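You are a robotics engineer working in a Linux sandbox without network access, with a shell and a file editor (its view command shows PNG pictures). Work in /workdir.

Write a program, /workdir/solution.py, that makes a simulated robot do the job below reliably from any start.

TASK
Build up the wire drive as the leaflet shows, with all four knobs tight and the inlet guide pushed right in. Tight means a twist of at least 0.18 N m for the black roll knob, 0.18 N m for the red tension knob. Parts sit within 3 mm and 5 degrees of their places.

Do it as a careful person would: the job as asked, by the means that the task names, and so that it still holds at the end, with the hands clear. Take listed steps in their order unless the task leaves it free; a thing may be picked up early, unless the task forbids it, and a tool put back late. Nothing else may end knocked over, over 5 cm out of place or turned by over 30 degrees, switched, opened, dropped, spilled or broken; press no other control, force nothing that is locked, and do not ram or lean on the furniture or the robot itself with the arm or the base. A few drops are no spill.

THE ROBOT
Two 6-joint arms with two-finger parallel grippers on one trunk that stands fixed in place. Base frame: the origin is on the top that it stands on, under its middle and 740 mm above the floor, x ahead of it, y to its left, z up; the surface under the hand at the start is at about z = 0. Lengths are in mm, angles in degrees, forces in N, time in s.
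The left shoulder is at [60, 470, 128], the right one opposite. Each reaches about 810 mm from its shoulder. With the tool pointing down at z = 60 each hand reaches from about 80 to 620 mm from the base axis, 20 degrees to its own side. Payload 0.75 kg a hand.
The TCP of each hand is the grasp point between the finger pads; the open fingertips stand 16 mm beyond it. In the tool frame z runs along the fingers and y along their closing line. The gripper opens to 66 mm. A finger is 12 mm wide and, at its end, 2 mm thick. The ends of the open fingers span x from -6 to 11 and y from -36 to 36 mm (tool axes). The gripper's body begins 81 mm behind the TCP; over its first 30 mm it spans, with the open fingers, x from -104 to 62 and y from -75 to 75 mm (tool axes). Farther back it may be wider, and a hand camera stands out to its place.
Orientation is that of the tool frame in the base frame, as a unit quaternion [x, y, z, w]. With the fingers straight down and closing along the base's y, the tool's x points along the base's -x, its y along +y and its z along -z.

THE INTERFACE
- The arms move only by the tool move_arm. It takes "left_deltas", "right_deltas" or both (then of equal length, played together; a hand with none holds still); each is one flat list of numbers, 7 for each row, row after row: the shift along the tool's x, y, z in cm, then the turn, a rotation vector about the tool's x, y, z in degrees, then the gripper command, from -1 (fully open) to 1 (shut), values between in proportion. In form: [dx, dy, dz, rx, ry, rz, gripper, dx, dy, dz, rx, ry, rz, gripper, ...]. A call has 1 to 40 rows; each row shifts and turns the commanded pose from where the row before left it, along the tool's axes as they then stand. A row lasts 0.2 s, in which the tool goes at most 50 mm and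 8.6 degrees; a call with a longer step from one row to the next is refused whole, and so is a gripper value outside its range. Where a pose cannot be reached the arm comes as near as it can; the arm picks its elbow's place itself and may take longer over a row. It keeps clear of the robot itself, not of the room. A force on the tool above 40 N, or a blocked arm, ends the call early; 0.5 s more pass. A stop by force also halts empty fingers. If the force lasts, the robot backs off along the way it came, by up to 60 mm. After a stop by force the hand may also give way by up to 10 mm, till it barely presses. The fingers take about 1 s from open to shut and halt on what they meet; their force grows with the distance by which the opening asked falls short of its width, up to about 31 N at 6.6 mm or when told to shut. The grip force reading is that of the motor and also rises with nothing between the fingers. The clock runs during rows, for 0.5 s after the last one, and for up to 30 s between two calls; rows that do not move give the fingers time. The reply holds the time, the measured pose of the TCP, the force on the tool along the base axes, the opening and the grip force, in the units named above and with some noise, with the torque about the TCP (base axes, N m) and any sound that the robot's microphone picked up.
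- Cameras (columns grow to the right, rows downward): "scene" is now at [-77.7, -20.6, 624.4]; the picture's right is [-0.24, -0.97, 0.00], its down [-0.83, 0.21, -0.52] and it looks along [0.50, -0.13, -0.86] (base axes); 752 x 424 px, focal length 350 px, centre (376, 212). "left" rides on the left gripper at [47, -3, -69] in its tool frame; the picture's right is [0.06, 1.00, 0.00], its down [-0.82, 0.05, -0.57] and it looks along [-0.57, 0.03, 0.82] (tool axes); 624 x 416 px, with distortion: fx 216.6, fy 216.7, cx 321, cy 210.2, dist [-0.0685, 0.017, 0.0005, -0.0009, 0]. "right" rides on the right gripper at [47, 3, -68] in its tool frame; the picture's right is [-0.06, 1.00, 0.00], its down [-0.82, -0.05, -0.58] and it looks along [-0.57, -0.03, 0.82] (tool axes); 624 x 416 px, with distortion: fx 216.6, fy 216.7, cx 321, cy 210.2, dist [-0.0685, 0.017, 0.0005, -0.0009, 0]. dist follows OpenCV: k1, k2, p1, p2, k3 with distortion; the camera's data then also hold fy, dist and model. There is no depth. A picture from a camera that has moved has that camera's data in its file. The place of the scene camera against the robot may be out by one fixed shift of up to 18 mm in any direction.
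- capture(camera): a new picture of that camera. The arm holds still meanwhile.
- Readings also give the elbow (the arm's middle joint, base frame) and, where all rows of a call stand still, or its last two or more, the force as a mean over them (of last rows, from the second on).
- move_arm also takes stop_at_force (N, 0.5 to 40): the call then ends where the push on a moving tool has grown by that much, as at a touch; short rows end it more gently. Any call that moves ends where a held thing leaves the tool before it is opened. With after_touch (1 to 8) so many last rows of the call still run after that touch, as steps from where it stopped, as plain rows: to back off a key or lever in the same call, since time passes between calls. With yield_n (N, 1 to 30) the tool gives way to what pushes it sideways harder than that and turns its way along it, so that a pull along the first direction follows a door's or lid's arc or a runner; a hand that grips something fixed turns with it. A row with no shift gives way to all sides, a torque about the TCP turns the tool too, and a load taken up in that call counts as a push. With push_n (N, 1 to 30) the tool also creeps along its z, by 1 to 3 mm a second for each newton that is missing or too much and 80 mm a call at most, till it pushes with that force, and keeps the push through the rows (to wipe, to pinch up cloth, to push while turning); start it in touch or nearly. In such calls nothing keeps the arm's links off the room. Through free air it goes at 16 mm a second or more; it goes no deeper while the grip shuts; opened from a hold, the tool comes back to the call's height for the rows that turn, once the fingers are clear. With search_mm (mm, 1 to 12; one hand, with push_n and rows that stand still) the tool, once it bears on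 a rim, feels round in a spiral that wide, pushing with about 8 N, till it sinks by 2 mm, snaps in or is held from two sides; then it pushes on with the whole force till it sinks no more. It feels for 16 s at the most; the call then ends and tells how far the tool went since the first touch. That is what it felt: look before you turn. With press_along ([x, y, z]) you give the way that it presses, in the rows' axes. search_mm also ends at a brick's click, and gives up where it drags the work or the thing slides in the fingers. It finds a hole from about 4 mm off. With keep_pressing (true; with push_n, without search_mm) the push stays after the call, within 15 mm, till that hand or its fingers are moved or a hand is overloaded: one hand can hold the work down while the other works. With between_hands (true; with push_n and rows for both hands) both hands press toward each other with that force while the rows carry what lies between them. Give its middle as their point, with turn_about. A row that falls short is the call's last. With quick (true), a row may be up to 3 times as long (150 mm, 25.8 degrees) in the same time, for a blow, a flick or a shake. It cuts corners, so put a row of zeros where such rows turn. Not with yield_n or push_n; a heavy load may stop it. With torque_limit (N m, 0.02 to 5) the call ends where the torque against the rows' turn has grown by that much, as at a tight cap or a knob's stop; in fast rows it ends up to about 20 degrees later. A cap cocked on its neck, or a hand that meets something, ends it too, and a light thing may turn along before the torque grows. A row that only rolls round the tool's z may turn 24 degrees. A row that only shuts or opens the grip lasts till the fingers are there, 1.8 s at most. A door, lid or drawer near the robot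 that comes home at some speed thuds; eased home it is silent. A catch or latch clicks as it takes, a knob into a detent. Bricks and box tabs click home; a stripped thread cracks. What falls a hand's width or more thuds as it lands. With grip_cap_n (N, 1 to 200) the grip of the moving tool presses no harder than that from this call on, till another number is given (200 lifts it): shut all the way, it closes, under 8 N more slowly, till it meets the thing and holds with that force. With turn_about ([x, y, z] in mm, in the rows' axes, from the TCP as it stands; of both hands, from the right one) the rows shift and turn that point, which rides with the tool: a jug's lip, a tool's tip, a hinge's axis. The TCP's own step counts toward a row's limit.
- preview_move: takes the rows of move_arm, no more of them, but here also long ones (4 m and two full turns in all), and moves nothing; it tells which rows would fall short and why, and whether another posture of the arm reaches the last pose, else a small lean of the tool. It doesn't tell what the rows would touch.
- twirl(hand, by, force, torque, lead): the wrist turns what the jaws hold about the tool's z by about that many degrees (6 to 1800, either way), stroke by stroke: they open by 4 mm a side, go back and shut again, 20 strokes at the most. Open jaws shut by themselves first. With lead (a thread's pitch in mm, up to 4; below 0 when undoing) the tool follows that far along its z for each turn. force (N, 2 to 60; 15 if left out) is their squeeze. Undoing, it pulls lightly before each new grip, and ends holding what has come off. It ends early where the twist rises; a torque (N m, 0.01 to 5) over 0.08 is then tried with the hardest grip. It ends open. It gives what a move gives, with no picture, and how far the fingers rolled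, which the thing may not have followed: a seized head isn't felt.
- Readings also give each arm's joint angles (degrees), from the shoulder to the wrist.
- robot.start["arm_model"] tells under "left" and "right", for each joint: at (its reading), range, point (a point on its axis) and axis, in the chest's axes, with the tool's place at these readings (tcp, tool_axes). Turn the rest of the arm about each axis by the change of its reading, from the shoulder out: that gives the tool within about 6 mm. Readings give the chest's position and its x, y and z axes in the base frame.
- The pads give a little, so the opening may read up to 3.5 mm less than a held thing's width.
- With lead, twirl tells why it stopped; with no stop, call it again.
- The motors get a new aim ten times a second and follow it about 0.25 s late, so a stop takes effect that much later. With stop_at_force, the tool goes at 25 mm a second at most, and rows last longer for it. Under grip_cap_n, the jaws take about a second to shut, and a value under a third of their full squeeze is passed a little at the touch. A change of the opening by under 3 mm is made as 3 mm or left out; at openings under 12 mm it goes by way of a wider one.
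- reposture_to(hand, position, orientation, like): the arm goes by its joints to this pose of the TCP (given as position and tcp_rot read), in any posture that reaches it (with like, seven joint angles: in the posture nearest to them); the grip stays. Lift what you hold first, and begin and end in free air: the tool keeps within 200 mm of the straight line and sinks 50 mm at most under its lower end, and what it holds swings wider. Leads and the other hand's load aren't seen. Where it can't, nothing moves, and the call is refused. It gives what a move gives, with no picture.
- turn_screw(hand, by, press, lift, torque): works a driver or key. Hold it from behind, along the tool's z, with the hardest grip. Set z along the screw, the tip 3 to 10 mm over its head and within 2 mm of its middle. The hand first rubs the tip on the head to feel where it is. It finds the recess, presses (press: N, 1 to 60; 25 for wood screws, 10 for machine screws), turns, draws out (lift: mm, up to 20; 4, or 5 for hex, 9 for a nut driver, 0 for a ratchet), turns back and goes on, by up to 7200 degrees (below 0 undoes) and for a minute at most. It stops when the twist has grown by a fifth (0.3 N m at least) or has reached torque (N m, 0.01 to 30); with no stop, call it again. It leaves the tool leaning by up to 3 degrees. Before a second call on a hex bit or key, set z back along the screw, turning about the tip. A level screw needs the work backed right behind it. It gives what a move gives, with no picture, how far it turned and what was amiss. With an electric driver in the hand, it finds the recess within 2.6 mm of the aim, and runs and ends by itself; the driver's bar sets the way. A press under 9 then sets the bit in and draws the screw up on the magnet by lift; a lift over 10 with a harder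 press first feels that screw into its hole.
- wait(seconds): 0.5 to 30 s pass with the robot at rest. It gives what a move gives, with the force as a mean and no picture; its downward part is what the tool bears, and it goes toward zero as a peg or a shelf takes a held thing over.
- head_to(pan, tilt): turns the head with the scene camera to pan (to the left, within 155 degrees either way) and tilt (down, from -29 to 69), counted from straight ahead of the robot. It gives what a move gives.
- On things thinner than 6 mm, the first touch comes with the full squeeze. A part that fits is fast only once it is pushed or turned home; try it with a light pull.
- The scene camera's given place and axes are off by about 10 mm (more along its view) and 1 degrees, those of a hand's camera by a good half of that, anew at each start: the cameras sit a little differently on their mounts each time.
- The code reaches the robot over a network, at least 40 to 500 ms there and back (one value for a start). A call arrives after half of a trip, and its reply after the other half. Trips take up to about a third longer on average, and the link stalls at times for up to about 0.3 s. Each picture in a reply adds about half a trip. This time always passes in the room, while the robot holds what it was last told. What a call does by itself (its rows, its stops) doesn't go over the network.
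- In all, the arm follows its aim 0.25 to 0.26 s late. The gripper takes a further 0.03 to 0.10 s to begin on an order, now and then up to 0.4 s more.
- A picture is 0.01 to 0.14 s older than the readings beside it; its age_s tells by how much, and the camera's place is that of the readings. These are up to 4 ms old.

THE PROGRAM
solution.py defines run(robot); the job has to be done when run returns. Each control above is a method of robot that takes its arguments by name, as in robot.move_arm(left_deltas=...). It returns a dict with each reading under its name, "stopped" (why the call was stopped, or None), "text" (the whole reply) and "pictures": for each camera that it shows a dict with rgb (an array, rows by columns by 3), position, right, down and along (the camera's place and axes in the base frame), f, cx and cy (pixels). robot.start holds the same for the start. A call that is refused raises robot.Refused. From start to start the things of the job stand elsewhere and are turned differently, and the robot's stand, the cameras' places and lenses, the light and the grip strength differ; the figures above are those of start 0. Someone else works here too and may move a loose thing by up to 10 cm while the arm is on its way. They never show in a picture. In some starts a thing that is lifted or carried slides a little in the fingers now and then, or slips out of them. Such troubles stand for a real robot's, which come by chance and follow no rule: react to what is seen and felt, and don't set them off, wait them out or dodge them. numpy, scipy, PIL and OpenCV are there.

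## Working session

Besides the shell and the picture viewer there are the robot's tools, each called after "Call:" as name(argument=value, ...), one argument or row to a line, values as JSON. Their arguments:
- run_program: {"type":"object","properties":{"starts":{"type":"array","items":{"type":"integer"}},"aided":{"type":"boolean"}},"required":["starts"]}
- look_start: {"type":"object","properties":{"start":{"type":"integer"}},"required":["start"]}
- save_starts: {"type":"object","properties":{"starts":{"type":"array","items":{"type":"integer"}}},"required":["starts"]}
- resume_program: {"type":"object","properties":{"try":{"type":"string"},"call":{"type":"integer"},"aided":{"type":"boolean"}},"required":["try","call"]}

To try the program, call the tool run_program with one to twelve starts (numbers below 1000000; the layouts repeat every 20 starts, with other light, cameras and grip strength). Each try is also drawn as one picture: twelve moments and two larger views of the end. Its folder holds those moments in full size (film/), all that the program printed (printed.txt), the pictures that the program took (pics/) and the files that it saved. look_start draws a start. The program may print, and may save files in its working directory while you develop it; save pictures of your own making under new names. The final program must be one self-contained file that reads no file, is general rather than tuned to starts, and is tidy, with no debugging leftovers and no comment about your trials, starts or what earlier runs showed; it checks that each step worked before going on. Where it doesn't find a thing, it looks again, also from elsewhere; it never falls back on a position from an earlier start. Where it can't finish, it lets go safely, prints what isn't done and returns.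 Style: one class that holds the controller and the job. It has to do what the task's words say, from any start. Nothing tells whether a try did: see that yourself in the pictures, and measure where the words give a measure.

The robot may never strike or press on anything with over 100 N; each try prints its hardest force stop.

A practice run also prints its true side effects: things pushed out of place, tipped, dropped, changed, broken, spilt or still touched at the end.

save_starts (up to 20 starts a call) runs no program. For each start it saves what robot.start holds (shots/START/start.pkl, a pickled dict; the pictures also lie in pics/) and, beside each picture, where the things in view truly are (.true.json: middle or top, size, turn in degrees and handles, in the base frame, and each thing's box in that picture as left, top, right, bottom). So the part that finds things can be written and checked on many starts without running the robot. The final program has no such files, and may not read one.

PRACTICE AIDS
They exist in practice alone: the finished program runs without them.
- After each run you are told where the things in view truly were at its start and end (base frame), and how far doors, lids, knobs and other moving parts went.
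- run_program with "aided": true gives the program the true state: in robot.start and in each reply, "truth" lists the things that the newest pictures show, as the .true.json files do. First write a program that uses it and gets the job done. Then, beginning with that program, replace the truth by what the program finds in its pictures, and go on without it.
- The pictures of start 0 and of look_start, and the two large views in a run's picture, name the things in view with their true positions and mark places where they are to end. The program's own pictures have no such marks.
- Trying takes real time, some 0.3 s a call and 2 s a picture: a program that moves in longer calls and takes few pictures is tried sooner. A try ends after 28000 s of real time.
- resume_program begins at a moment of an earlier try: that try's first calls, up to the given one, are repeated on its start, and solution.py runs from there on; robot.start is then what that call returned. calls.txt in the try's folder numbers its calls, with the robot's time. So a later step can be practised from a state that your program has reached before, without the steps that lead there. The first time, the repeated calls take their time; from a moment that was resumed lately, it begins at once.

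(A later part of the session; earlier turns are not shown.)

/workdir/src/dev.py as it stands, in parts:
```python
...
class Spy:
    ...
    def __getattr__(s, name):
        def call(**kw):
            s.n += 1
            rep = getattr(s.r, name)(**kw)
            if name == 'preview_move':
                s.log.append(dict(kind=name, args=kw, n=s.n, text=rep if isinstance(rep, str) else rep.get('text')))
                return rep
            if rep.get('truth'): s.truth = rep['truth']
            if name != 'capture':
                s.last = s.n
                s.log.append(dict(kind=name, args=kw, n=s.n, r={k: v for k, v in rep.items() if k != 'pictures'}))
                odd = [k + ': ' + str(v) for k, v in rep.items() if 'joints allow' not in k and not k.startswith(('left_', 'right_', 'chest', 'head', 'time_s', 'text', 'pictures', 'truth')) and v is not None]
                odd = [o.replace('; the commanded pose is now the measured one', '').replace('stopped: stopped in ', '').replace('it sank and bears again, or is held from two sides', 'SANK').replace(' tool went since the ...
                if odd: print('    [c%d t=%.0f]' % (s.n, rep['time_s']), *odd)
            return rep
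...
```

```bash
cd /workdir; sed 's/ *$//' runs/015_start0/printed.txt | cut -c1-420 | grep -v "held\|  seen"
```

```text
   #3 drive left 0.73 innov [ 0.86 -2.98 -0.14 -1.03 -0.89 -0.01] W [285.33 -99.15  -0.03  -0.02]
   #10 drive right 0.78 innov [ 1.22  7.82  0.94  1.22 -0.17  0.26] W [ 286.51 -100.31   -0.6    -0.09]
  #19 == STEP centre guide [ 0.  0. 50.] t=116
  #19 plan right cost 1.5 fit tilt 12 [192.6   50.51  34.89] [ 287.4  -100.37   83.72]
  #20 loose centre guide score 0.68 share 0.95 [190.6   51.04  -0.49] 96
  #20 at grasp [-0.4  -0.16 -2.1  -0.18 -0.06  0.16]
  #23 lined [-1.51  0.25 14.17  0.09  0.29 -0.17] 1.5
  #23 lined [ 0.58  0.86 14.15  0.24  0.14 -0.27] 1.0
  #23 lined [-0.71 -1.1  11.38 -0.25  0.13 -0.19] 1.3
  #23 lined [-0.55 -0.83 12.28 -0.16  0.18  0.06] 1.0
    [c92 t=181] the right: [0.3, -0.2, -0.2]
  #24 pressed [-0.08 -0.07  0.97  1.58  0.99 -0.06] [-1.5, 4.9, 7.5]
  #24 eased [-0.03 -1.1   0.97  1.41  0.79  0.33] [-0.6, 5.7, 5.6]
  #25 SEATED (-0.37, 0.9)
  #25 == STEP gear [-20.5  40.   52. ] t=187
  #25 plan left cost 0.7 fit tilt 15 [301.55 119.    28.85] [260.44 -56.51  79.62]
  #26 loose gear score 0.84 share 0.79 [292.59 120.59   0.72] 0
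  #26 at grasp [-0.86  0.9   0.34 -0.32 -0.43 -0.12]
  #29 lined [ 0.35  1.1  34.65  0.67 -0.2  -0.1 ] 1.1
  #29 lined [ 2.35  0.58 34.    0.19  0.17 -0.28] 2.4
  #29 lined [-0.14  0.47 33.27 -0.16 -0.18  0.01] 0.5
    [c147 t=248] row 2 (left hand): SANK the left: [1.1, 0.7, -9.4]
  #30 pressed [-2.7  -0.05 15.55  0.58  0.75 -0.03] [-0.7, 1.2, 1.6]
  #31 worked 5 [-2.18  0.43 14.18  0.75  1.14 -0.33] [-0.6, 1.4, 5.6]
  #32 worked 10 [-1.11  0.2   0.45  0.78  1.01 -0.59] [-3.5, 5.1, 14.6]
  #32 eased [-0.6  -0.17  0.6   0.75  0.52 -0.93] [-1.8, 4.2, 1.3]
  #33 SEATED (1.98, 0.71)
  #33 == STEP gear [-20.5 -40.   52. ] t=261
  #33 plan left cost 3.1 fit tilt 24 [397.89 234.    30.99] [ 267.93 -136.79   81.42]
  #34 loose gear score 0.78 share 0.68 [396.85 235.67  -0.53] 0
  #34 at grasp [-0.42  0.23 -0.11 -0.01  0.12  0.27]
  #37 lined [ 0.02 -0.5  28.58 -0.36 -0.11  0.21] 0.5
    [c178 t=320] the left: [-0.3, -0.2, -1.8]
  #38 pressed [ 0.78 -0.49 -1.13  0.39 -1.9  -0.66] [3.2, -12.0, 7.5]
  #38 eased [ 0.65 -0.72 -1.14  0.37 -1.75 -0.67] [-0.8, -4.7, 0.7]
  #39 SEATED (-0.9, 0.46)
  #39 == STEP feed roll [-20.5  40.   63. ] t=326
  #39 plan left cost 1.8 fit tilt 12 [444.93 -10.93  20.39] [266.87 -60.27  81.83]
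  #40 loose feed roll score 0.80 share 0.79 [445.44 -10.56  -1.4 ] 0
  #40 at grasp [ 1.71 -1.11  0.73  0.09  0.39 -0.26]
  #43 lined [ 1.06 -0.42 13.83 -0.25 -0.38  0.15] 1.1
  #43 lined [ 0.88  0.12 12.53  0.02 -0.17  0.18] 0.9
    [c251 t=386] the left: [-0.3, -1.1, -0.8]
  #44 pressed [ 2.11 -0.37 -2.61  0.5  -1.45 -0.63] [-5.0, 7.5, 9.2]
  #44 eased [ 1.85 -0.25 -2.51  0.45 -1.18 -0.66] [-1.8, 0.3, 1.0]
  #45 SEATED (-1.02, 0.92)
  #45 == STEP feed roll [-20.5 -40.   63. ] t=391
  #45 plan right cost 2.1 fit tilt 24 [ 428.57 -190.98   20.99] [ 266.04 -143.74   82.46]
  #46 loose feed roll score 0.78 share 0.92 [ 431.47 -188.58   -2.17] 0
  #46 at grasp [-0.23  0.66  0.34 -0.21 -0.09  0.17]
  #49 lined [ 1.1  -0.05 13.22 -0.    0.1   0.24] 1.1
  #49 lined [-1.49  0.74 12.24 -0.06  0.34  0.81] 1.7
  #49 lined [-0.42  0.33 13.43 -0.1   0.01  0.38] 0.5
    [c307 t=453] the right: [-0.4, 0.5, -0.9]
  #50 pressed [ 0.96  0.36 -0.79 -0.03 -0.6  -1.25] [0.3, 0.2, 9.4]
  #50 eased [ 0.13  0.79 -0.89 -0.07 -0.35 -0.84] [2.6, 3.0, 1.2]
  #51 SEATED (-0.84, 0.93)
  #51 == STEP black knob [-20.5  40.   75. ] t=459
  #51 plan right cost 0.0 fit tilt 0 [ 173.5 -123.5   25.5] [266.85 -60.32  98.81]
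  #52 loose black knob score 0.81 share 0.50 [ 170.44 -124.21   -0.  ] 0
  #52 at grasp [-0.45 -0.06  0.57 -0.33 -0.15  0.02]
  #55 lined [-0.05  0.31 10.18  0.16  0.16 -0.1 ] 0.3
    [c336 t=511] the right: [0.1, 0.1, -1.1]
  #56 pressed [-0.9   0.16  7.44  0.01  0.49 -1.04] [-4.4, -7.7, 10.5]
  #56 first [-0.4  -0.09  5.97  0.26 -0.41 46.52] -0.05261949828453286
  #57 stroke 0 roll 165 twist -0.03 [-1.9, -3.4, 0.1] 28.7 8.7
  #58 stroke 1 roll 165 twist -0.06 [-0.9, -4.1, -0.4] 28.7 7.8
  #59 stroke 2 roll 165 twist -0.06 [-0.6, 1.0, 0.5] 28.7 8.7
  #60 stroke 3 roll 165 twist -0.07 [-2.5, -5.1, 0.9] 28.7 8.1
  #61 stroke 4 roll 165 twist -0.03 [3.4, 7.1, -1.0] 28.7 7.6
    [c378 t=594] row 12 (right hand): the torque grew by the amount asked
  #62 stroke 5 roll 45 twist 0.18 [-4.5, -6.7, 3.4] 27.6 8.6
  #62 free twist 0.01
  #62 tighten [[-26.3, -23.0, -19.7, -15.5, -12.1, -8.8, -5.0, -1.1, 3.1, 7.4, 12.8, 15.5, 19.4, 22.8, 29.7, 33.2, 36.7, 39.9, 46.4, 50.4, 54.4, 58.0], [0.08, 0.13, 0.28, 0.29, 0.34, 0.41, 0.45, 0.41, 0.45, 0.42, 0.19, 0.32, 0.42, 0.48, 0.04, 0.07, 0.12, 0.28, -0.02, 0.01, 0.03, 0.0]]
  #63 SEATED (-1.06, 0.78)
  #63 == STEP black knob [-20.5 -40.   75. ] t=637
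  #63 plan right cost 0.0 fit tilt 0 [ 326.5 -351.    25.5] [ 267.35 -140.18   98.74]
  #64 loose black knob score 0.80 share 0.54 [ 326.26 -354.77   -0.43] 0
  #64 at grasp [ 0.19 -0.08  0.11  0.38 -0.25  0.23]
  #67 lined [-1.49 -0.15  8.82 -0.15  0.34 -0.09] 1.5
  #67 lined [-0.49 -0.19 10.54 -0.01 -0.04  0.15] 0.5
    [c433 t=690] the right: [-0.4, -0.4, -1.4]
  #68 pressed [-0.94 -0.3   7.86 -0.85  1.24  0.43] [-4.3, -13.6, 9.3]
  #68 first [-0.66 -0.09  5.6   2.06  1.56 44.96] -0.049205440047619134
  #69 stroke 0 roll 165 twist 0.01 [-1.2, 0.2, -3.7] 28.7 8.8
  #70 stroke 1 roll 165 twist -0.03 [4.1, 7.7, -0.2] 28.7 8.1
  #71 stroke 2 roll 165 twist -0.05 [2.6, 3.5, -0.4] 28.7 7.7
  #72 stroke 3 roll 165 twist -0.09 [2.1, 2.1, -2.1] 28.7 8.7
  #73 stroke 4 roll 165 twist -0.02 [2.7, 5.9, -0.9] 28.7 8.3
    [c484 t=787] row 16 (right hand): the torque grew by the amount asked
  #74 stroke 5 roll 160 twist 0.04 [1.5, 2.7, 1.7] 28.7 9.6
  #74 free twist 0.01
  #74 tighten [[-26.8, -23.5, -19.6, -15.9, -12.2, -8.5, -5.6, -1.0, 2.4, 6.7, 11.3, 16.4, 19.2, 22.4, 29.1, 32.1, 35.6, 40.6, 44.7, 47.9, 51.6, 55.2], [0.17, 0.24, 0.23, 0.3, 0.36, 0.43, 0.5, 0.49, 0.61, 0.53, 0.48, 0.24, 0.43, 0.56, 0.11, 0.31, 0.37, 0.25, 0.21, 0.26, 0.34, 0.38]]
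  #75 SEATED (-0.78, 0.5)
  #75 == STEP pressure arm [44. 40. 50.] t=831
  #75 plan right cost 1.5 fit tilt 0 [ 433.59 -376.94   21.5 ] [331.47 -81.59  69.89]
  #76 loose pressure arm score 0.69 share 0.92 [ 442.23 -356.57   -1.65] -13
  #76 at grasp [ 0.4   0.21  0.32 -0.03  0.14 -0.19]
  #79 lined [-0.06  0.86 33.85  0.42  0.    0.16] 0.8
  #79 lined [ 0.04 -0.11 32.42  0.02 -0.08  0.49] 0.1
    [c537 t=884] the right: [0.1, 0.2, -0.9]
  #80 pressed [-0.2  -0.03  0.03  0.05  0.35  0.91] [0.0, -1.2, 9.9]
  #80 eased [-0.13 -0.13  0.13  0.05  0.19  0.91] [1.5, 2.7, 2.1]
  #81 SEATED (0.86, 0.79)
  #81 == STEP pressure arm [ 44. -40.  50.] t=890
  #81 plan right cost 2.3 fit tilt 0 [ 315.23 -282.67   21.5 ] [ 331.24 -118.5    69.87]
  #82 loose pressure arm score 0.69 share 0.95 [ 321.88 -263.78   -0.94] 163
  #82 at grasp [-0.48 -0.71 -0.16  0.12  0.19 -0.01]
  #85 lined [-1.12 -0.04 32.71  0.13  0.16 -0.4 ] 1.1
  #85 lined [ 0.51  0.49 32.16  0.21 -0.41 -0.4 ] 0.7
    [c570 t=950] the right: [-0.7, 0.1, -0.8]
  #86 pressed [-0.36  0.49  0.2  -0.3  -0.23 -0.12] [6.7, 3.5, 10.3]
  #86 eased [-0.66 -0.34  0.35 -0.38  0.01 -0.12] [4.7, 4.1, 1.7]
  #87 SEATED (1.35, 0.83)
  #87 == STEP red knob [44. 63. 72.] t=956
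  #87 plan right cost 0.0 fit tilt 0 [ 254.  -286.    27.5] [331.2  -37.09  97.9 ]
  #88 loose red knob score 0.82 share 0.69 [ 252.53 -284.73   -0.16] 0
  #88 at grasp [ 0.51 -0.41 -0.03 -0.26 -0.1  -0.16]
  #91 lined [-0.05  0.6  10.77 -0.03 -0.02 -0.46] 0.6
    [c597 t=1010] the right: [0.8, 0.5, -1.8]
  #92 pressed [ 0.22  0.03  6.57  0.28  0.49 -3.85] [-6.8, -14.7, 12.1]
  #92 first [ 1.2   0.34  3.17 -2.04 -0.68 43.29] 0.0025577188818572544
  #93 stroke 0 roll 165 twist -0.03 [3.2, 5.8, -1.2] 25.5 9.0
  #94 stroke 1 roll 165 twist -0.02 [2.5, 5.4, 3.9] 25.5 8.0
  #95 stroke 2 roll 165 twist -0.02 [3.8, 4.7, -1.1] 25.5 8.0
  #96 stroke 3 roll 165 twist -0.06 [-1.3, -1.5, -0.3] 25.5 9.1
  #97 stroke 4 roll 164 twist -0.06 [2.7, 3.4, -0.8] 25.5 7.7
  #98 stroke 5 roll 164 twist -0.09 [5.9, 8.9, -0.4] 25.9 8.5
    [c657 t=1120] row 5 (right hand): the torque grew by the amount asked
  #99 stroke 6 roll -68 twist 0.05 [-0.8, -3.3, -0.7] 26.2 9.0
  #99 free twist 0.02
  #99 tighten [[-27.6, -23.9, -19.5, -15.0, -11.1, -8.0, -4.3, -1.0, 3.0, 6.9, 11.3, 15.8, 19.8, 24.9, 28.7, 32.1, 35.3, 38.4, 43.1, 47.5, 52.2, 56.3], [0.25, 0.27, 0.19, 0.13, 0.17, 0.29, 0.33, 0.4, 0.38, 0.47, 0.44, 0.29, 0.27, 0.15, 0.12, 0.26, 0.39, 0.45, 0.4, 0.35, 0.26, 0.24]]
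  #100 SEATED (0.14, 0.74)
  #100 == STEP red knob [ 44. -63.  72.] t=1163
  #100 plan right cost 1.3 fit tilt 0 [ 133.5 -277.    27.5] [ 331.07 -163.13   97.85]
  #101 loose red knob score 0.79 share 0.69 [ 131.72 -279.4     0.  ] 0
  #101 at grasp [ 0.42 -0.1  -0.89 -0.09 -0.23  0.35]
  #104 lined [-0.94  0.8  10.45  0.27 -0.08  0.01] 1.2
  #104 lined [-0.   -0.06 10.74  0.06  0.07  0.12] 0.1
    [c713 t=1220] the right: [0.1, 0.1, -0.6]
  #105 pressed [-0.79  0.11  7.23  0.28  1.58 -0.21] [2.3, 4.0, 11.8]
  #105 first [-0.37 -0.9   5.81 -2.36  1.6  44.99] -0.035397336169709366
  #106 stroke 0 roll -42 twist 0.03 [1.9, 1.9, 1.8] 0.0 5.3
    [c729 t=1247] row 4 (right hand): the force on the tool passed its limit at 42 N (the readings are from after the stop) stops so far: 1, the hardest at 42 N
    [c730 t=1249] stops so far: 1, the hardest at 42 N
    [c731 t=1251] stops so far: 1, the hardest at 42 N
    [c733 t=1254] row 1 (right hand): the force on the tool passed its limit at 46 N (the readings are from after the stop) stops so far: 2, the hardest at 46 N
    [c734 t=1258] stops so far: 2, the hardest at 46 N
  #107 stroke 1 roll 165 twist -0.03 [1.8, -0.4, 1.2] 0.0 0.0
    [c735 t=1259] stops so far: 2, the hardest at 46 N
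    [c736 t=1263] stops so far: 2, the hardest at 46 N
    [c737 t=1265] row 6 (right hand): the arm was blocked (hand on something outside) stops so far: 3, the hardest at 46 N
    [c738 t=1267] stops so far: 3, the hardest at 46 N
    [c739 t=1269] stops so far: 3, the hardest at 46 N
    [c740 t=1271] stops so far: 3, the hardest at 46 N
    [c742 t=1274] stops so far: 3, the hardest at 46 N
    [c743 t=1275] row 3 (right hand): the torque grew by the amount asked stops so far: 3, the hardest at 46 N
  #108 stroke 2 roll -129 twist -0.01 [0.6, 1.7, 1.5] 0.0 16.1
    [c744 t=1276] stops so far: 3, the hardest at 46 N
    [c745 t=1278] stops so far: 3, the hardest at 46 N
    [c746 t=1280] stops so far: 3, the hardest at 46 N
    [c747 t=1281] row 5 (right hand): the arm was blocked (hand on something outside) stops so far: 4, the hardest at 46 N
    [c748 t=1283] stops so far: 4, the hardest at 46 N
    [c749 t=1285] row 6 (right hand): the arm was blocked (hand on something outside) stops so far: 5, the hardest at 46 N
    [c751 t=1288] stops so far: 5, the hardest at 46 N
    [c752 t=1292] stops so far: 5, the hardest at 46 N
  #109 stroke 3 roll 165 twist 0.04 [0.5, 0.7, 0.4] 0.0 7.6
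    [c753 t=1294] stops so far: 5, the hardest at 46 N
    [c754 t=1298] stops so far: 5, the hardest at 46 N
    [c755 t=1299] stops so far: 5, the hardest at 46 N
    [c756 t=1301] row 6 (right hand): the arm was blocked (hand on something outside) stops so far: 6, the hardest at 46 N
    [c757 t=1303] stops so far: 6, the hardest at 46 N
    [c758 t=1305] row 6 (right hand): the arm was blocked (hand on something outside) stops so far: 7, the hardest at 46 N
    [c760 t=1308] stops so far: 7, the hardest at 46 N
    [c761 t=1312] stops so far: 7, the hardest at 46 N
  #110 stroke 4 roll 165 twist 0.00 [-0.2, 0.5, -0.4] 0.0 0.4
    [c762 t=1314] stops so far: 7, the hardest at 46 N
    [c763 t=1318] stops so far: 7, the hardest at 46 N
    [c764 t=1319] stops so far: 7, the hardest at 46 N
    [c765 t=1321] row 6 (right hand): the arm was blocked (hand on something outside) stops so far: 8, the hardest at 46 N
    [c766 t=1323] stops so far: 8, the hardest at 46 N
    [c767 t=1325] row 6 (right hand): the arm was blocked (hand on something outside) stops so far: 9, the hardest at 46 N
    [c769 t=1328] stops so far: 9, the hardest at 46 N
    [c770 t=1332] stops so far: 9, the hardest at 46 N
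  #111 stroke 5 roll 165 twist 0.03 [1.3, 0.1, 0.4] 0.0 0.1
    [c771 t=1334] stops so far: 9, the hardest at 46 N
    [c772 t=1337] stops so far: 9, the hardest at 46 N
    [c773 t=1339] stops so far: 9, the hardest at 46 N
    [c774 t=1341] row 6 (right hand): the arm was blocked (hand on something outside) stops so far: 10, the hardest at 46 N
    [c775 t=1343] stops so far: 10, the hardest at 46 N
    [c776 t=1345] row 6 (right hand): the arm was blocked (hand on something outside) stops so far: 11, the hardest at 46 N
    [c778 t=1348] stops so far: 11, the hardest at 46 N
    [c779 t=1352] stops so far: 11, the hardest at 46 N
  #112 stroke 6 roll 165 twist -0.02 [0.0, -1.1, -1.7] 0.0 0.1
    [c780 t=1353] stops so far: 11, the hardest at 46 N
    [c781 t=1357] stops so far: 11, the hardest at 46 N
    [c782 t=1359] stops so far: 11, the hardest at 46 N
    [c783 t=1361] row 6 (right hand): the arm was blocked (hand on something outside) stops so far: 12, the hardest at 46 N
    [c784 t=1363] stops so far: 12, the hardest at 46 N
    [c785 t=1365] row 6 (right hand): the arm was blocked (hand on something outside) stops so far: 13, the hardest at 46 N
    [c787 t=1368] stops so far: 13, the hardest at 46 N
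    [c788 t=1372] stops so far: 13, the hardest at 46 N
  #113 stroke 7 roll 165 twist -0.01 [0.0, 0.6, 0.6] 0.0 0.5
    [c789 t=1373] stops so far: 13, the hardest at 46 N
    [c790 t=1377] stops so far: 13, the hardest at 46 N
    [c791 t=1379] stops so far: 13, the hardest at 46 N
    [c792 t=1381] row 6 (right hand): the arm was blocked (hand on something outside) stops so far: 14, the hardest at 46 N
    [c793 t=1383] stops so far: 14, the hardest at 46 N
    [c794 t=1385] row 6 (right hand): the arm was blocked (hand on something outside) stops so far: 15, the hardest at 46 N
    [c796 t=1388] stops so far: 15, the hardest at 46 N
    [c797 t=1392] stops so far: 15, the hardest at 46 N
  #114 stroke 8 roll 165 twist 0.02 [2.4, 3.3, 1.2] 0.0 24.3
    [c798 t=1394] stops so far: 15, the hardest at 46 N
    [c799 t=1398] stops so far: 15, the hardest at 46 N
    [c800 t=1399] stops so far: 15, the hardest at 46 N
    [c801 t=1401] row 6 (right hand): the arm was blocked (hand on something outside) stops so far: 16, the hardest at 46 N
    [c802 t=1403] stops so far: 16, the hardest at 46 N
    [c803 t=1405] row 6 (right hand): the arm was blocked (hand on something outside) stops so far: 17, the hardest at 46 N
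    [c805 t=1408] stops so far: 17, the hardest at 46 N
    [c806 t=1412] stops so far: 17, the hardest at 46 N
  #115 stroke 9 roll 165 twist -0.01 [2.0, 3.0, 0.6] 0.0 7.2
    [c807 t=1414] stops so far: 17, the hardest at 46 N
    [c808 t=1418] stops so far: 17, the hardest at 46 N
    [c809 t=1419] stops so far: 17, the hardest at 46 N
    [c810 t=1421] row 6 (right hand): the arm was blocked (hand on something outside) stops so far: 18, the hardest at 46 N
    [c811 t=1423] stops so far: 18, the hardest at 46 N
    [c812 t=1425] row 6 (right hand): the arm was blocked (hand on something outside) stops so far: 19, the hardest at 46 N
    [c814 t=1428] stops so far: 19, the hardest at 46 N
    [c815 t=1432] stops so far: 19, the hardest at 46 N
  #116 stroke 10 roll 165 twist -0.03 [-0.4, -1.4, 0.3] 0.0 0.7
    [c816 t=1434] stops so far: 19, the hardest at 46 N
    [c817 t=1437] stops so far: 19, the hardest at 46 N
    [c818 t=1439] stops so far: 19, the hardest at 46 N
    [c819 t=1441] row 6 (right hand): the arm was blocked (hand on something outside) stops so far: 20, the hardest at 46 N
    [c820 t=1443] stops so far: 20, the hardest at 46 N
    [c821 t=1445] row 6 (right hand): the arm was blocked (hand on something outside) stops so far: 21, the hardest at 46 N
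    [c823 t=1448] stops so far: 21, the hardest at 46 N
    [c824 t=1452] stops so far: 21, the hardest at 46 N
  #117 stroke 11 roll 165 twist -0.01 [-0.6, -0.2, -0.7] 0.0 0.2
    [c825 t=1453] stops so far: 21, the hardest at 46 N
    [c826 t=1456] stops so far: 21, the hardest at 46 N
    [c827 t=1459] stops so far: 21, the hardest at 46 N
  #117 free twist -0.16
    [c828 t=1461] stops so far: 21, the hardest at 46 N
    [c829 t=1462] stops so far: 21, the hardest at 46 N
    [c830 t=1464] stops so far: 21, the hardest at 46 N
    [c831 t=1465] stops so far: 21, the hardest at 46 N
    [c832 t=1466] stops so far: 21, the hardest at 46 N
    [c833 t=1468] stops so far: 21, the hardest at 46 N
    [c834 t=1469] stops so far: 21, the hardest at 46 N
    [c835 t=1471] stops so far: 21, the hardest at 46 N
    [c836 t=1472] stops so far: 21, the hardest at 46 N
    [c837 t=1474] stops so far: 21, the hardest at 46 N
    [c838 t=1475] stops so far: 21, the hardest at 46 N
    [c839 t=1477] stops so far: 21, the hardest at 46 N
    [c840 t=1478] stops so far: 21, the hardest at 46 N
    [c841 t=1479] stops so far: 21, the hardest at 46 N
    [c842 t=1481] stops so far: 21, the hardest at 46 N
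    [c843 t=1482] stops so far: 21, the hardest at 46 N
    [c844 t=1484] stops so far: 21, the hardest at 46 N
    [c845 t=1485] stops so far: 21, the hardest at 46 N
    [c846 t=1486] stops so far: 21, the hardest at 46 N
    [c847 t=1488] stops so far: 21, the hardest at 46 N
    [c848 t=1489] stops so far: 21, the hardest at 46 N
    [c849 t=1491] stops so far: 21, the hardest at 46 N
    [c850 t=1492] stops so far: 21, the hardest at 46 N
  #117 tighten [[-25.9, -21.9, -17.8, -13.9, -10.4, -6.3, -2.1, 1.9, 5.7, 9.9, 13.9, 17.7, 21.8, 25.6, 29.7, 33.3, 37.6, 42.2, 45.6, 49.9, 53.5, 57.7], [0.02, 0.07, -0.03, 0.04, -0.0, 0.03, 0.03, 0.03, 0.04, -0.04, -0.02, 0.01, 0.04, 0.06, 0.04, 0.05, 0.02, 0.01, 0.04, -0.0, 0.01, 0.05]]
    [c851 t=1494] stops so far: 21, the hardest at 46 N
    [c852 t=1496] stops so far: 21, the hardest at 46 N
  #118 SEATED (3.01, 0.89)
  #118 == STEP inlet guide [ 0. 98. 61.] t=1496
  #118 plan left cost 1.5 fit tilt 24 [211.49 178.94  20.99] [287.1   13.04  80.37]
    [c857 t=1501] stops so far: 21, the hardest at 46 N
    [c858 t=1502] stops so far: 21, the hardest at 46 N
    [c860 t=1507] stops so far: 21, the hardest at 46 N
  #119 loose inlet guide score 0.69 share 0.95 [219.87 167.65  -0.32] 37
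    [c862 t=1508] stops so far: 21, the hardest at 46 N
    [c863 t=1510] stops so far: 21, the hardest at 46 N
    [c864 t=1511] stops so far: 21, the hardest at 46 N
    [c865 t=1513] stops so far: 21, the hardest at 46 N
    [c866 t=1514] stops so far: 21, the hardest at 46 N
  #119 at grasp [ 0.33 -0.74  0.53  0.49  0.07 -0.01]
    [c867 t=1516] stops so far: 21, the hardest at 46 N
    [c868 t=1518] stops so far: 21, the hardest at 46 N
    [c871 t=1526] stops so far: 21, the hardest at 46 N
    [c873 t=1528] stops so far: 21, the hardest at 46 N
    [c875 t=1530] stops so far: 21, the hardest at 46 N
    [c876 t=1531] stops so far: 21, the hardest at 46 N
  #122 lined [-0.51 32.22 -0.47  0.04 -0.22 -0.41] 0.9
    [c877 t=1532] stops so far: 21, the hardest at 46 N
    [c878 t=1533] stops so far: 21, the hardest at 46 N
    [c879 t=1534] stops so far: 21, the hardest at 46 N
  #122 lined [ 1.24 30.98 -0.3   0.2   0.06  0.19] 1.4
    [c880 t=1536] stops so far: 21, the hardest at 46 N
    [c881 t=1537] stops so far: 21, the hardest at 46 N
    [c882 t=1538] stops so far: 21, the hardest at 46 N
  #122 lined [ 0.8  31.15 -1.84  0.38  0.02 -0.05] 2.2
    [c883 t=1540] stops so far: 21, the hardest at 46 N
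    [c884 t=1541] stops so far: 21, the hardest at 46 N
    [c885 t=1542] stops so far: 21, the hardest at 46 N
  #122 lined [-1.06 32.91 -2.26  0.55  0.19 -0.01] 2.7
    [c886 t=1543] stops so far: 21, the hardest at 46 N
    [c887 t=1544] stops so far: 21, the hardest at 46 N
    [c888 t=1545] stops so far: 21, the hardest at 46 N
  #122 lined [ 0.34 31.44 -1.55  0.31 -0.19  0.16] 1.7
    [c889 t=1547] stops so far: 21, the hardest at 46 N
    [c890 t=1548] stops so far: 21, the hardest at 46 N
    [c891 t=1549] stops so far: 21, the hardest at 46 N
  #122 lined [ 0.61 31.45 -0.28  0.12 -0.08 -0.11] 0.6
    [c892 t=1566] the left: [-0.7, -4.0, 2.3] stops so far: 21, the hardest at 46 N
  #123 pressed [ 1.76 29.72 -1.14  3.55  2.03  2.15] [-3.0, 15.6, -0.8]
    [c894 t=1568] stops so far: 21, the hardest at 46 N
    [c895 t=1571] stops so far: 21, the hardest at 46 N
    [c897 t=1572] stops so far: 21, the hardest at 46 N
    [c899 t=1574] stops so far: 21, the hardest at 46 N
    [c900 t=1575] stops so far: 21, the hardest at 46 N
  #125 lined [ 0.27 31.19 -0.54  0.1  -0.07  0.24] 0.7
    [c901 t=1592] the left: [0.5, -2.8, -0.6] stops so far: 21, the hardest at 46 N
  #126 pressed [ 3.32 29.71 -3.87  2.81 -0.35  0.98] [-1.6, 17.0, 3.6]
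    [c903 t=1594] stops so far: 21, the hardest at 46 N
    [c904 t=1596] stops so far: 21, the hardest at 46 N
    [c906 t=1599] stops so far: 21, the hardest at 46 N
    [c908 t=1601] stops so far: 21, the hardest at 46 N
    [c909 t=1602] stops so far: 21, the hardest at 46 N
  #128 lined [ 1.03 30.51  0.71 -0.13 -0.28  0.22] 1.3
    [c910 t=1603] stops so far: 21, the hardest at 46 N
    [c911 t=1604] stops so far: 21, the hardest at 46 N
    [c912 t=1605] stops so far: 21, the hardest at 46 N
  #128 lined [-2.01 31.87  0.08  0.11  0.48 -0.53] 2.2
    [c913 t=1606] stops so far: 21, the hardest at 46 N
    [c914 t=1608] stops so far: 21, the hardest at 46 N
    [c915 t=1609] stops so far: 21, the hardest at 46 N
  #128 lined [ 0.38 30.65  0.5   0.22  0.   -0.01] 0.5
    [c916 t=1614] row 2 (left hand): SANK the left: [-0.1, -9.2, 1.0] stops so far: 21, the hardest at 46 N
  #129 pressed [0.64 2.86 0.24 2.1  0.32 0.29] [-1.5, 2.1, 0.5]
    [c918 t=1618] stops so far: 21, the hardest at 46 N
  #130 worked 15 [0.5  3.05 0.79 3.52 0.91 0.04] [-10.7, 24.3, 9.8]
    [c920 t=1620] row 3 (left hand): the force on the tool passed its limit at 40 N (the readings are from after the stop) stops so far: 22, the hardest at 46 N
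  #131 worked 30 [0.29 2.89 0.9  3.71 1.65 0.1 ] [1.2, -0.7, 3.9]
    [c922 t=1622] stops so far: 22, the hardest at 46 N
  #131 eased [0.19 2.99 1.   3.71 1.65 0.1 ] [-4.9, 8.2, -1.4]
    [c923 t=1623] stops so far: 22, the hardest at 46 N
    [c924 t=1625] stops so far: 22, the hardest at 46 N
  #132 SEATED (1.28, 0.48)
    [c927 t=1631] stops so far: 22, the hardest at 46 N
END
```

```bash
cd /workdir; cat > src/pr.sh <<'E'
#!/bin/bash
sed 's/ *$//; s/ stops so far.*//' /workdir/runs/$1/printed.txt | grep -v '^    \[c[0-9]* t=[0-9]*\]$' | cut -c1-${W:-300}
E
chmod +x src/pr.sh; sed -i "s/'time_s', 'text', 'pictures', 'truth'))/'time_s', 'text', 'pictures', 'truth', 'stops so far'))/" src/dev.py
src/pr.sh 015_start0 | grep -A12 "#105 pressed" ; for s in 1 13 3; do echo "=== $s"; W=380 src/pr.sh 015_start$s | grep -v "held\|lined\|at grasp\|eased\|stroke.*roll 16\|  seen" | awk '/arm was blocked/{n++; if(n>3) next} {print}' | head -75; done
```

```text
  #105 pressed [-0.79  0.11  7.23  0.28  1.58 -0.21] [2.3, 4.0, 11.8]
  #105 first [-0.37 -0.9   5.81 -2.36  1.6  44.99] -0.035397336169709366
  #106   seen (6.12, 0.7) [ 1.79 -1.82 -2.69  0.26  0.27 -0.14]
    [c725 t=1241] row 6 (right hand): the held thing left the tool
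  #106 stroke 0 roll -42 twist 0.03 [1.9, 1.9, 1.8] 0.0 5.3
    [c729 t=1247] row 4 (right hand): the force on the tool passed its limit at 42 N (the readings are from after the stop)
  #107   seen (6.28, 0.76) [15.91 20.25 -7.3  -0.2   2.52  3.89]
    [c733 t=1254] row 1 (right hand): the force on the tool passed its limit at 46 N (the readings are from after the stop)
  #107 stroke 1 roll 165 twist -0.03 [1.8, -0.4, 1.2] 0.0 0.0
    [c737 t=1265] row 6 (right hand): the arm was blocked (hand on something outside)
  #108   seen (6.51, 0.64) [ -5.79 -33.37  -9.88   1.85   0.91  -3.36]
    [c743 t=1275] row 3 (right hand): the torque grew by the amount asked
  #108 stroke 2 roll -129 twist -0.01 [0.6, 1.7, 1.5] 0.0 16.1
=== 1
   #3 drive left 0.77 innov [12.55 -4.98 -1.38  1.37 -1.93 -1.61] W [338.38  -1.48   0.     0.53]
   #4 drive left 0.70 innov [-0.14 -2.35  0.62 -0.31  0.08  0.01] W [337.67   0.03  -0.14  -0.42]
   #14 drive right 0.86 innov [ 0.85 19.33  1.16  2.42 -1.66 -0.3 ] W [334.54  -5.62  -1.52  -1.09]
   #22 drive right 0.57 innov [ 0.  0. -0. -0.  0.  0.] W [337.5   -3.43  -1.23  -0.97]
  #23 == STEP centre guide [ 0.  0. 50.] t=155
  #23 plan left cost 2.0 fit tilt 12 [112.1  149.49  34.89] [337.4   -3.43  83.66]
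  #24 loose centre guide score 0.70 share 0.83 [119.86 144.51  -0.66] -7
    [c100 t=223] the left: [-0.6, 1.7, 0.3]
  #28 pressed [-0.85  0.09  1.   -2.34 -1.24 -1.49] [4.5, -15.3, 10.6]
  #29 SEATED (0.09, 0.96)
  #29 == STEP gear [-20.5  40.   52. ] t=230
  #29 plan left cost 0.0 fit tilt 0 [435.4 235.5  29. ] [317.38  33.45  80.13]
  #30 loose gear score 0.79 share 0.90 [426.73 228.3   -0.23] 0
    [c135 t=291] the left: [-0.3, -0.3, -1.7]
  #34 pressed [-0.17 -0.27  0.16  0.59  0.82  1.  ] [0.2, -0.4, 11.7]
  #35 SEATED (0.04, 0.52)
  #35 == STEP gear [-20.5 -40.   52. ] t=297
  #35 plan left cost 0.5 fit tilt 12 [447.9  355.5   30.39] [316.05 -42.98  81.55]
  #36 loose gear score 0.80 share 0.61 [439.87 343.16  -0.67] 0
    [c172 t=354] row 2 (left hand): SANK the left: [0.0, -1.4, -13.4]
  #40 pressed [ 1.38  0.   -0.78  0.49 -1.54  0.42] [0.4, -0.8, 0.6]
  #41 SEATED (-0.49, 0.53)
  #41 == STEP feed roll [-20.5  40.   63. ] t=360
  #41 plan left cost 0.8 fit tilt 0 [360.9 281.   19. ] [318.04  33.43  80.98]
  #42 loose feed roll score 0.76 share 0.91 [355.62 271.98  -1.86] 0
    [c202 t=416] the left: [-0.4, 1.0, -2.1]
  #46 pressed [ 0.35 -0.65 -1.98  0.07 -3.21 -1.17] [0.3, -8.3, 7.0]
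  #47 SEATED (-0.63, 0.95)
  #47 == STEP feed roll [-20.5 -40.   63. ] t=422
  #47 plan right cost 1.3 fit tilt 15 [ 434.   -152.55   18.85] [308.51 -43.14  80.82]
  #48 loose feed roll score 0.77 share 0.99 [ 433.63 -140.42    0.28] 0
    [c256 t=503] the right: [-0.5, 0.1, -1.0]
  #52 pressed [ 0.16 -0.92 -0.82 -0.52  0.6  -1.28] [-1.7, -8.8, 8.7]
  #53 SEATED (-0.51, 0.85)
  #53 == STEP black knob [-20.5  40.   75. ] t=509
  #53 plan right cost 1.6 fit tilt 0 [232.5 -99.5  25.5] [317.28  36.94  99.55]
  #54 loose black knob score 0.79 share 0.53 [235.54 -94.3   -0.11] 0
    [c279 t=544] row 9 (right hand): the force on the tool passed its limit at 40 N (the readings are from after the stop)
    [c291 t=578] right hand out of reach, approached as far as the arm can: row 2 (row 2: the arm is stretched; short by 0.0 mm and 0.0 degrees) the right: [-0.4, 0.3, 0.1]
  #58 pressed [ 1.83 -0.29 18.39  0.27  0.18 -0.43] [1.5, -0.3, 11.6]
    [c293 t=580] right hand out of reach, approached as far as the arm can: row 2 (row 2: the arm is stretched; short by 0.0 mm and 0.0 degrees)
   #59 drive right 0.55 innov [ 0.  0.  0.  0. -0. -0.] W [337.55  -3.06  -0.95  -0.72]
    [c300 t=607] right hand out of reach, approached as far as the arm can: row 2 (row 2: the arm is stretched; short by 0.0 mm and 0.0 degrees) the right: [0.2, 0.1, 0.0]
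  #61 pressed [ 0.5  -0.25 18.12  0.79 -0.11  1.25] [-2.5, -0.3, 14.0]
    [c302 t=609] right hand out of reach, approached as far as the arm can: row 2 (row 2: the arm is stretched; short by 0.0 mm and 0.0 degrees)
   #62 drive right 0.38 innov [ 0.  0. -0.  0. -0. -0.] W [337.69  -2.93  -0.93  -0.72]
    [c309 t=634] right hand out of reach, approached as far as the arm can: row 2 (row 2: the arm is stretched; short by 0.0 mm and 0.0 degrees) the right: [-5.1, 3.3, 0.0]
  #64 pressed [ 1.59  5.63 16.61 -0.59  0.09  0.64] [-5.8, -8.1, 6.1]
    [c326 t=663] row 3 (right hand): the force on the tool passed its limit at 46 N (the readings are from after the stop)
    [c330 t=685] the right: [-1.1, -1.5, 0.2]
  #67 pressed [-2.31  0.82 16.56 -0.45 -1.88 -0.33] [-1.9, -6.9, 2.3]
Traceback (most recent call last):
  File "solution.py", line 1372, in run
    try: experiment(b)
         ~~~~~~~~~~^^^
  File "solution.py", line 1376, in experiment
    def experiment(b): b.build()
                       ~~~~~~~^^
  File "solution.py", line 1302, in build
    self.carry_on(0)
    ~~~~~~~~~~~~~^^^
  File "solution.py", line 1307, in carry_on
    self.install(step)
    ~~~~~~~~~~~~^^^^^^
  File "solution.py", line 1364, in install
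    s.snap([x is step for x in STEPS].index(True)); return super().install(step)
                                                           ~~~~~~~~~~~~~~~^^^^^^
  File "solution.py", line 1297, in install

END
=== 13
   #3 drive left 0.72 innov [10.91 13.89 -0.29  1.8  -3.4  -2.3 ] W [283.51 -54.97  -0.01  -1.12]
   #12 drive right 0.84 innov [  9.02 -13.41  -2.25  -2.81  -0.28  -1.81] W [293.95 -51.3   -1.01   0.1 ]
  #20 == STEP centre guide [ 0.  0. 50.] t=130
  #20 plan left cost 1.4 fit tilt 12 [232.5  126.6   34.89] [296.59 -49.57  83.58]
  #21 loose centre guide score 0.61 share 0.99 [232.32 126.79  -0.73] 4
    [c91 t=184] the left: [0.6, 0.4, 0.1]
  #25 pressed [ 0.57  0.38  0.37  1.29 -0.74 -1.79] [-8.9, 9.1, 9.7]
  #26 SEATED (0.73, 0.92)
  #26 == STEP gear [-20.5  40.   52. ] t=189
  #26 plan left cost 0.0 fit tilt 0 [287.4 210.5  29. ] [275.87 -13.13  79.67]
  #27 loose gear score 0.82 share 0.74 [279.57 210.5   -0.26] 0
    [c117 t=236] the left: [0.2, 0.5, -0.9]
  #31 pressed [-0.54  0.2   0.71 -0.22 -0.78  0.33] [-4.5, 6.2, 8.5]
  #32 SEATED (0.37, 0.49)
  #32 == STEP gear [-20.5 -40.   52. ] t=241
  #32 plan left cost 3.9 fit tilt 24 [ 155.05 -123.45   30.99] [276.91 -86.19  81.67]
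  #33 loose gear score 0.73 share 0.78 [ 155.33 -125.29   -0.09] 0
    [c171 t=273] row 2 (left hand): SANK the left: [-0.1, 0.9, -22.3]
  #37 pressed [-1.6   0.14  0.82  0.12  1.42  0.5 ] [0.7, -1.3, 2.8]
  #38 SEATED (0.06, 0.49)
  #38 == STEP feed roll [-20.5  40.   63. ] t=278
  #38 plan left cost 1.6 fit tilt 12 [514.55 253.59  20.39] [275.56  -9.67  82.1 ]
  #39 loose feed roll score 0.77 share 0.88 [516.72 254.74  -0.69] 0
    [c200 t=332] the left: [0.7, 1.1, -0.7]
  #43 pressed [ 0.59  0.79 -0.51 -0.34 -0.89 -0.9 ] [-5.9, 3.2, 6.9]
  #44 SEATED (-0.73, 0.87)
  #44 == STEP feed roll [-20.5 -40.   63. ] t=338
  #44 plan left cost 3.4 fit tilt 24 [ 78.98 109.93  20.99] [276.88 -86.36  82.85]
  #45 loose feed roll score 0.76 share 0.91 [ 74.02 108.38  -0.73] 0
    [c232 t=391] the left: [-0.3, -0.1, -1.8]
  #49 pressed [ 1.12  0.44 -1.42  0.36 -1.4  -0.63] [2.4, -8.4, 7.4]
  #50 SEATED (-1.17, 0.88)
  #50 == STEP black knob [-20.5  40.   75. ] t=396
  #50 plan right cost 5.0 STAGE tilt 0 [ 234.5 -276.    25.5] [ 185.  -100.    25.5]
  #51 loose black knob score 0.80 share 0.51 [ 233.81 -275.03   -0.19] 0
  #53 set down [ 0.21 -0.3  -1.23 -0.21 -0.15 -0.2 ]
  #54 loose black knob score 0.79 share 0.51 [ 185.43 -100.26   -0.21] 0
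  #54 plan right cost 0.0 fit tilt 0 [ 287.  -327.5   25.5] [275.56  -9.9   99.32]
  #55 loose black knob score 0.79 share 0.50 [ 284.73 -325.61   -0.17] 0
    [c310 t=489] the right: [0.3, 0.2, -1.4]
  #59 pressed [-0.34 -0.28  6.78 -0.7   0.12  1.02] [2.3, 5.0, 10.0]
  #59 first [-0.03  0.64  5.11  2.29  0.36 45.29] -0.056703662274891646
    [c351 t=573] row 11 (right hand): the torque grew by the amount asked
  #65 stroke 5 roll 34 twist 0.13 [0.0, 1.4, 0.3] 29.0 6.8
  #65 free twist -0.00
  #65 tighten [[-27.6, -23.9, -20.1, -16.5, -12.7, -9.2, -5.5, -1.4, 2.6, 6.7, 12.1, 15.5, 18.7, 22.8, 27.5, 32.8, 36.7, 40.0, 43.8, 50.2, 54.1, 57.3], [0.21, 0.31, 0.31, 0.35, 0.4, 0.44, 0.51, 0.51, 0.56, 0.48, 0.31, 0.35, 0.44, 0.49, 0.3, 0.15, 0.22, 0.28, 0.31, -0.15, -0.11, 0.03]]
  #66 SEATED (-0.8, 0.46)
  #66 == STEP black knob [-20.5 -40.   75. ] t=615
  #66 plan right cost 0.0 fit tilt 0 [ 185.43 -100.26   25.29] [276.39 -89.58  99.22]
  #67 loose black knob score 0.80 share 0.52 [ 185.65 -100.02   -0.14] 0
    [c403 t=660] the right: [0.2, 0.2, -1.5]
  #71 pressed [-0.2   0.27  7.28  0.33 -0.79 -1.1 ] [3.7, -1.1, 11.0]
  #71 first [-0.41  0.4   5.23  2.84 -0.74 46.38] -0.03349576907427067
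    [c461 t=762] row 3 (right hand): the torque grew by the amount asked
  #78 stroke 6 roll -147 twist 0.06 [-0.9, -0.8, -0.4] 29.4 10.4
  #78 free twist 0.00
  #78 tighten [[-27.5, -23.8, -20.0, -16.4, -12.8, -9.3, -5.5, -1.2, 3.5, 7.9, 11.3, 14.6, 18.1, 22.3, 28.9, 32.0, 36.0, 37.8, 41.3, 44.7, 48.4, 57.5], [0.15, 0.24, 0.28, 0.3, 0.37, 0.44, 0.45, 0.46, 0.34, 0.24, 0.36, 0.44, 0.54, 0.48, 0.13, 0.21, 0.27, 0.54, 0.65, 0.72, 0.8, -0.04]]
  #79 SEATED (-0.66, 0.48)
  #79 == STEP pressure arm [44. 40. 50.] t=803
  #79 plan right cost 1.5 fit tilt 0 [ 439.78 -382.25   21.5 ] [339.95 -30.79  70.61]
  #80 loose pressure arm score 0.74 share 0.97 [ 460.77 -388.95    0.66] -109
    [c519 t=844] row 2 (right hand): SANK the right: [0.2, -1.0, -5.2]
  #84 pressed [ 0.5  -2.56 27.    0.39 -0.09  0.05] [-1.1, -3.2, -2.3]
  #85 worked 5 [ 0.28 -1.17 29.15  5.33 -0.09  0.74] [-0.1, -1.1, 4.7]
  #86 worked 10 [ 0.23 -0.17 28.7   7.32  0.02  0.94] [-1.8, -3.6, 12.2]
  #87 SEATED (1.49, 0.79)
  #87 == STEP pressure arm [ 44. -40.  50.] t=856
  #87 plan right cost 2.1 fit tilt 12 [ 345.53 -200.85   22.89] [340.18 -64.2   72.  ]
  #88 loose pressure arm score 0.72 share 0.87 [ 368.86 -209.32    0.48] 72
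Traceback (most recent call last):
  File "solution.py", line 1372, in run
    try: experiment(b)
         ~~~~~~~~~~^^^
  File "solution.py", line 1376, in experiment
    def experiment(b): b.build()
=== 3
   #3 drive left 0.84 innov [16.13 46.95 -0.39  3.46 -5.31  2.66] W [277.17 -63.48  -0.02  -0.53]
   #12 drive right 0.82 innov [21.92  6.05 -0.4  -1.54 -2.04  2.69] W [296.68 -56.47  -0.47   0.25]
  #20 == STEP centre guide [ 0.  0. 50.] t=130
  #20 plan left cost 1.4 fit tilt 12 [194.6  111.54  34.89] [300.22 -53.72  84.35]
  #21 loose centre guide score 0.67 share 0.95 [191.47 108.6   -0.27] 112
    [c96 t=194] the left: [0.3, -0.3, -0.2]
  #25 pressed [-0.04  0.    0.52  0.62 -0.14 -0.87] [-7.4, 12.3, 10.5]
  #26 SEATED (-0.26, 0.96)
  #26 == STEP gear [-20.5  40.   52. ] t=200
  #26 plan left cost 0.1 fit tilt 0 [335.9 306.5  29. ] [279.28 -17.14  80.68]
  #27 loose gear score 0.67 share 0.76 [324.4  308.45   1.36] 0
    [c128 t=243] row 2 (left hand): SANK the left: [-1.4, 1.5, -23.6]
  #31 pressed [-0.95 -0.15  1.39  0.45 -1.03  0.59] [-1.9, 5.6, -3.7]
  #32 SEATED (0.27, 0.62)
  #32 == STEP gear [-20.5 -40.   52. ] t=248
  #32 plan left cost 1.5 fit tilt 24 [417.05  71.05  30.99] [280.19 -90.15  82.77]
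  #33 loose gear score 0.69 share 0.81 [410.63  72.65   0.54] 0
    [c158 t=299] the left: [-0.8, -1.8, -4.4]
  #37 pressed [ 2.25 -0.05  0.97  0.49 -2.99  1.04] [6.3, -17.8, 6.5]
  #38 SEATED (-0.67, 0.65)
  #38 == STEP feed roll [-20.5  40.   63. ] t=305
  #38 plan left cost 0.8 fit tilt 0 [276.9 191.5  19. ] [278.82 -17.01  81.87]
  #39 loose feed roll score 0.81 share 0.95 [267.97 190.91   0.3 ] 0
    [c184 t=354] the left: [0.0, 0.1, -1.4]
  #43 pressed [ 0.3   0.35 -0.9   0.02 -1.36 -2.65] [-4.5, -14.7, 10.3]
  #44 SEATED (-0.67, 0.84)
  #44 == STEP feed roll [-20.5 -40.   63. ] t=360
  #44 plan right cost 2.1 fit tilt 24 [155.8  -35.62  20.99] [275.45 -93.63  83.97]
  #45 loose feed roll score 0.61 share 0.87 [155.43 -30.48   1.25] 0
    [c237 t=425] the right: [-0.8, 0.4, -0.4]
  #49 pressed [-0.07  1.05 -0.68 -0.18 -0.74  1.79] [-3.5, -8.3, 14.3]
  #50 SEATED (-0.93, 0.92)
  #50 == STEP black knob [-20.5  40.   75. ] t=430
  #50 plan right cost 0.0 fit tilt 0 [ 289.  -270.    25.5] [278.35 -13.38 100.95]
  #51 loose black knob score 0.82 share 0.49 [ 283.26 -264.34    0.46] 0
   #53 drive right 0.51 innov [ 0.  0.  0. -0.  0.  0.] W [298.97 -53.32   0.45   0.17]
    [c267 t=481] the right: [0.1, 0.0, -1.4]
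  #55 pressed [-1.14  0.06  7.68 -0.37  0.53 -0.01] [0.2, -6.6, 11.7]
  #55 first [-0.76  0.44  5.06  1.68  0.03 45.56] -0.019055756919850866
    [c315 t=569] row 15 (right hand): the torque grew by the amount asked
  #61 stroke 5 roll 108 twist 0.10 [-2.1, 1.2, 0.6] 28.2 7.3
  #61 free twist -0.00
  #61 tighten [[-27.3, -22.4, -19.9, -16.0, -11.9, -8.6, -4.7, -1.1, 3.1, 7.3, 10.8, 16.1, 20.3, 23.4, 26.9, 32.2, 37.4, 41.3, 44.7, 48.4, 50.6, 54.1], [0.14, 0.03, 0.23, 0.23, 0.3, 0.28, 0.41, 0.43, 0.44, 0.33, 0.46, 0.27, 0.19, 0.34, 0.45, 0.21, 0.07, 0.07, 0.16, 0.21, 0.47, 0.53]]
  #62 SEATED (-0.12, 0.55)
  #62 == STEP black knob [-20.5 -40.   75. ] t=612
  #62 plan right cost 1.9 fit tilt 0 [ 329.5 -197.    25.5] [279.31 -92.38 100.63]
  #63 loose black knob score 0.54 share 0.57 [ 325.37 -197.42    0.27] 0
   #65 drive right 0.35 innov [ 0.  0.  0.  0. -0.  0.] W [299.73 -52.34   0.13   0.12]
    [c371 t=672] the right: [0.0, -0.1, -1.9]
  #67 pressed [-0.79 -0.1   7.17 -0.55  0.65 -0.15] [3.8, -1.8, 6.6]
  #67 first [-0.78  0.2   4.42  1.95  0.29 45.88] 0.028467246686023132
    [c427 t=770] row 3 (right hand): the torque grew by the amount asked
  #74 stroke 6 roll -132 twist 0.11 [5.0, 7.0, -4.0] 28.2 6.6
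  #74 free twist -0.00
  #74 tighten [[-27.0, -23.1, -19.5, -15.8, -12.0, -8.3, -5.0, -1.2, 2.4, 7.0, 11.2, 15.6, 20.2, 23.4, 27.2, 33.6, 36.2, 39.7, 44.5, 48.8, 51.9, 55.6], [0.13, 0.13, 0.22, 0.25, 0.31, 0.39, 0.4, 0.49, 0.55, 0.48, 0.43, 0.38, 0.28, 0.36, 0.42, -0.0, 0.24, 0.34, 0.19, 0.16, 0.24, 0.31]]
  #75 SEATED (-0.59, 0.53)
  #75 == STEP pressure arm [44. 40. 50.] t=812
  #75 plan right cost 1.5 fit tilt 0 [ 438.51 -276.5    21.5 ] [342.65 -33.92  71.48]
  #76 loose pressure arm score 0.45 share 0.85 [ 422.74 -262.87   -0.48] 44
    [c481 t=854] row 2 (right hand): SANK the right: [-0.1, -0.3, -24.6]
  #80 pressed [ 0.06 -0.04  0.43  0.39  0.44  0.06] [-2.6, -4.6, 0.8]
  #81 SEATED (1.46, 0.78)
  #81 == STEP pressure arm [ 44. -40.  50.] t=860
  #81 plan right cost 2.1 fit tilt 15 [ 414.01 -149.03   21.35] [ 342.28 -109.83   71.31]
  #82 loose pressure arm score 0.75 share 0.94 [ 427.39 -161.19    0.26] -123
    [c499 t=878] row 3 (right hand): the force on the tool passed its limit at 40 N (the readings are from after the stop)
    [c511 t=915] the right: [0.0, -0.2, -0.8]
  #86 pressed [-0.1  -0.18  0.08  0.49  0.13  0.88] [-4.9, -6.5, 11.1]
  #87 SEATED (0.04, 0.88)
  #87 == STEP red knob [44. 63. 72.] t=920
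  #87 plan right cost 0.9 fit tilt 0 [ 207.  -242.    27.5] [342.11  10.46  99.57]
  #88 loose red knob score 0.79 share 0.60 [ 204.1  -237.25   -0.02] 0
    [c543 t=964] row 2 (right hand): the force on the tool passed its limit at 52 N (the readings are from after the stop)
    [c549 t=971] row 3 (right hand): the force on the tool passed its limit at 41 N (the readings are from after the stop)
    [c555 t=979] row 3 (right hand): the force on the tool passed its limit at 41 N (the readings are from after the stop)
```

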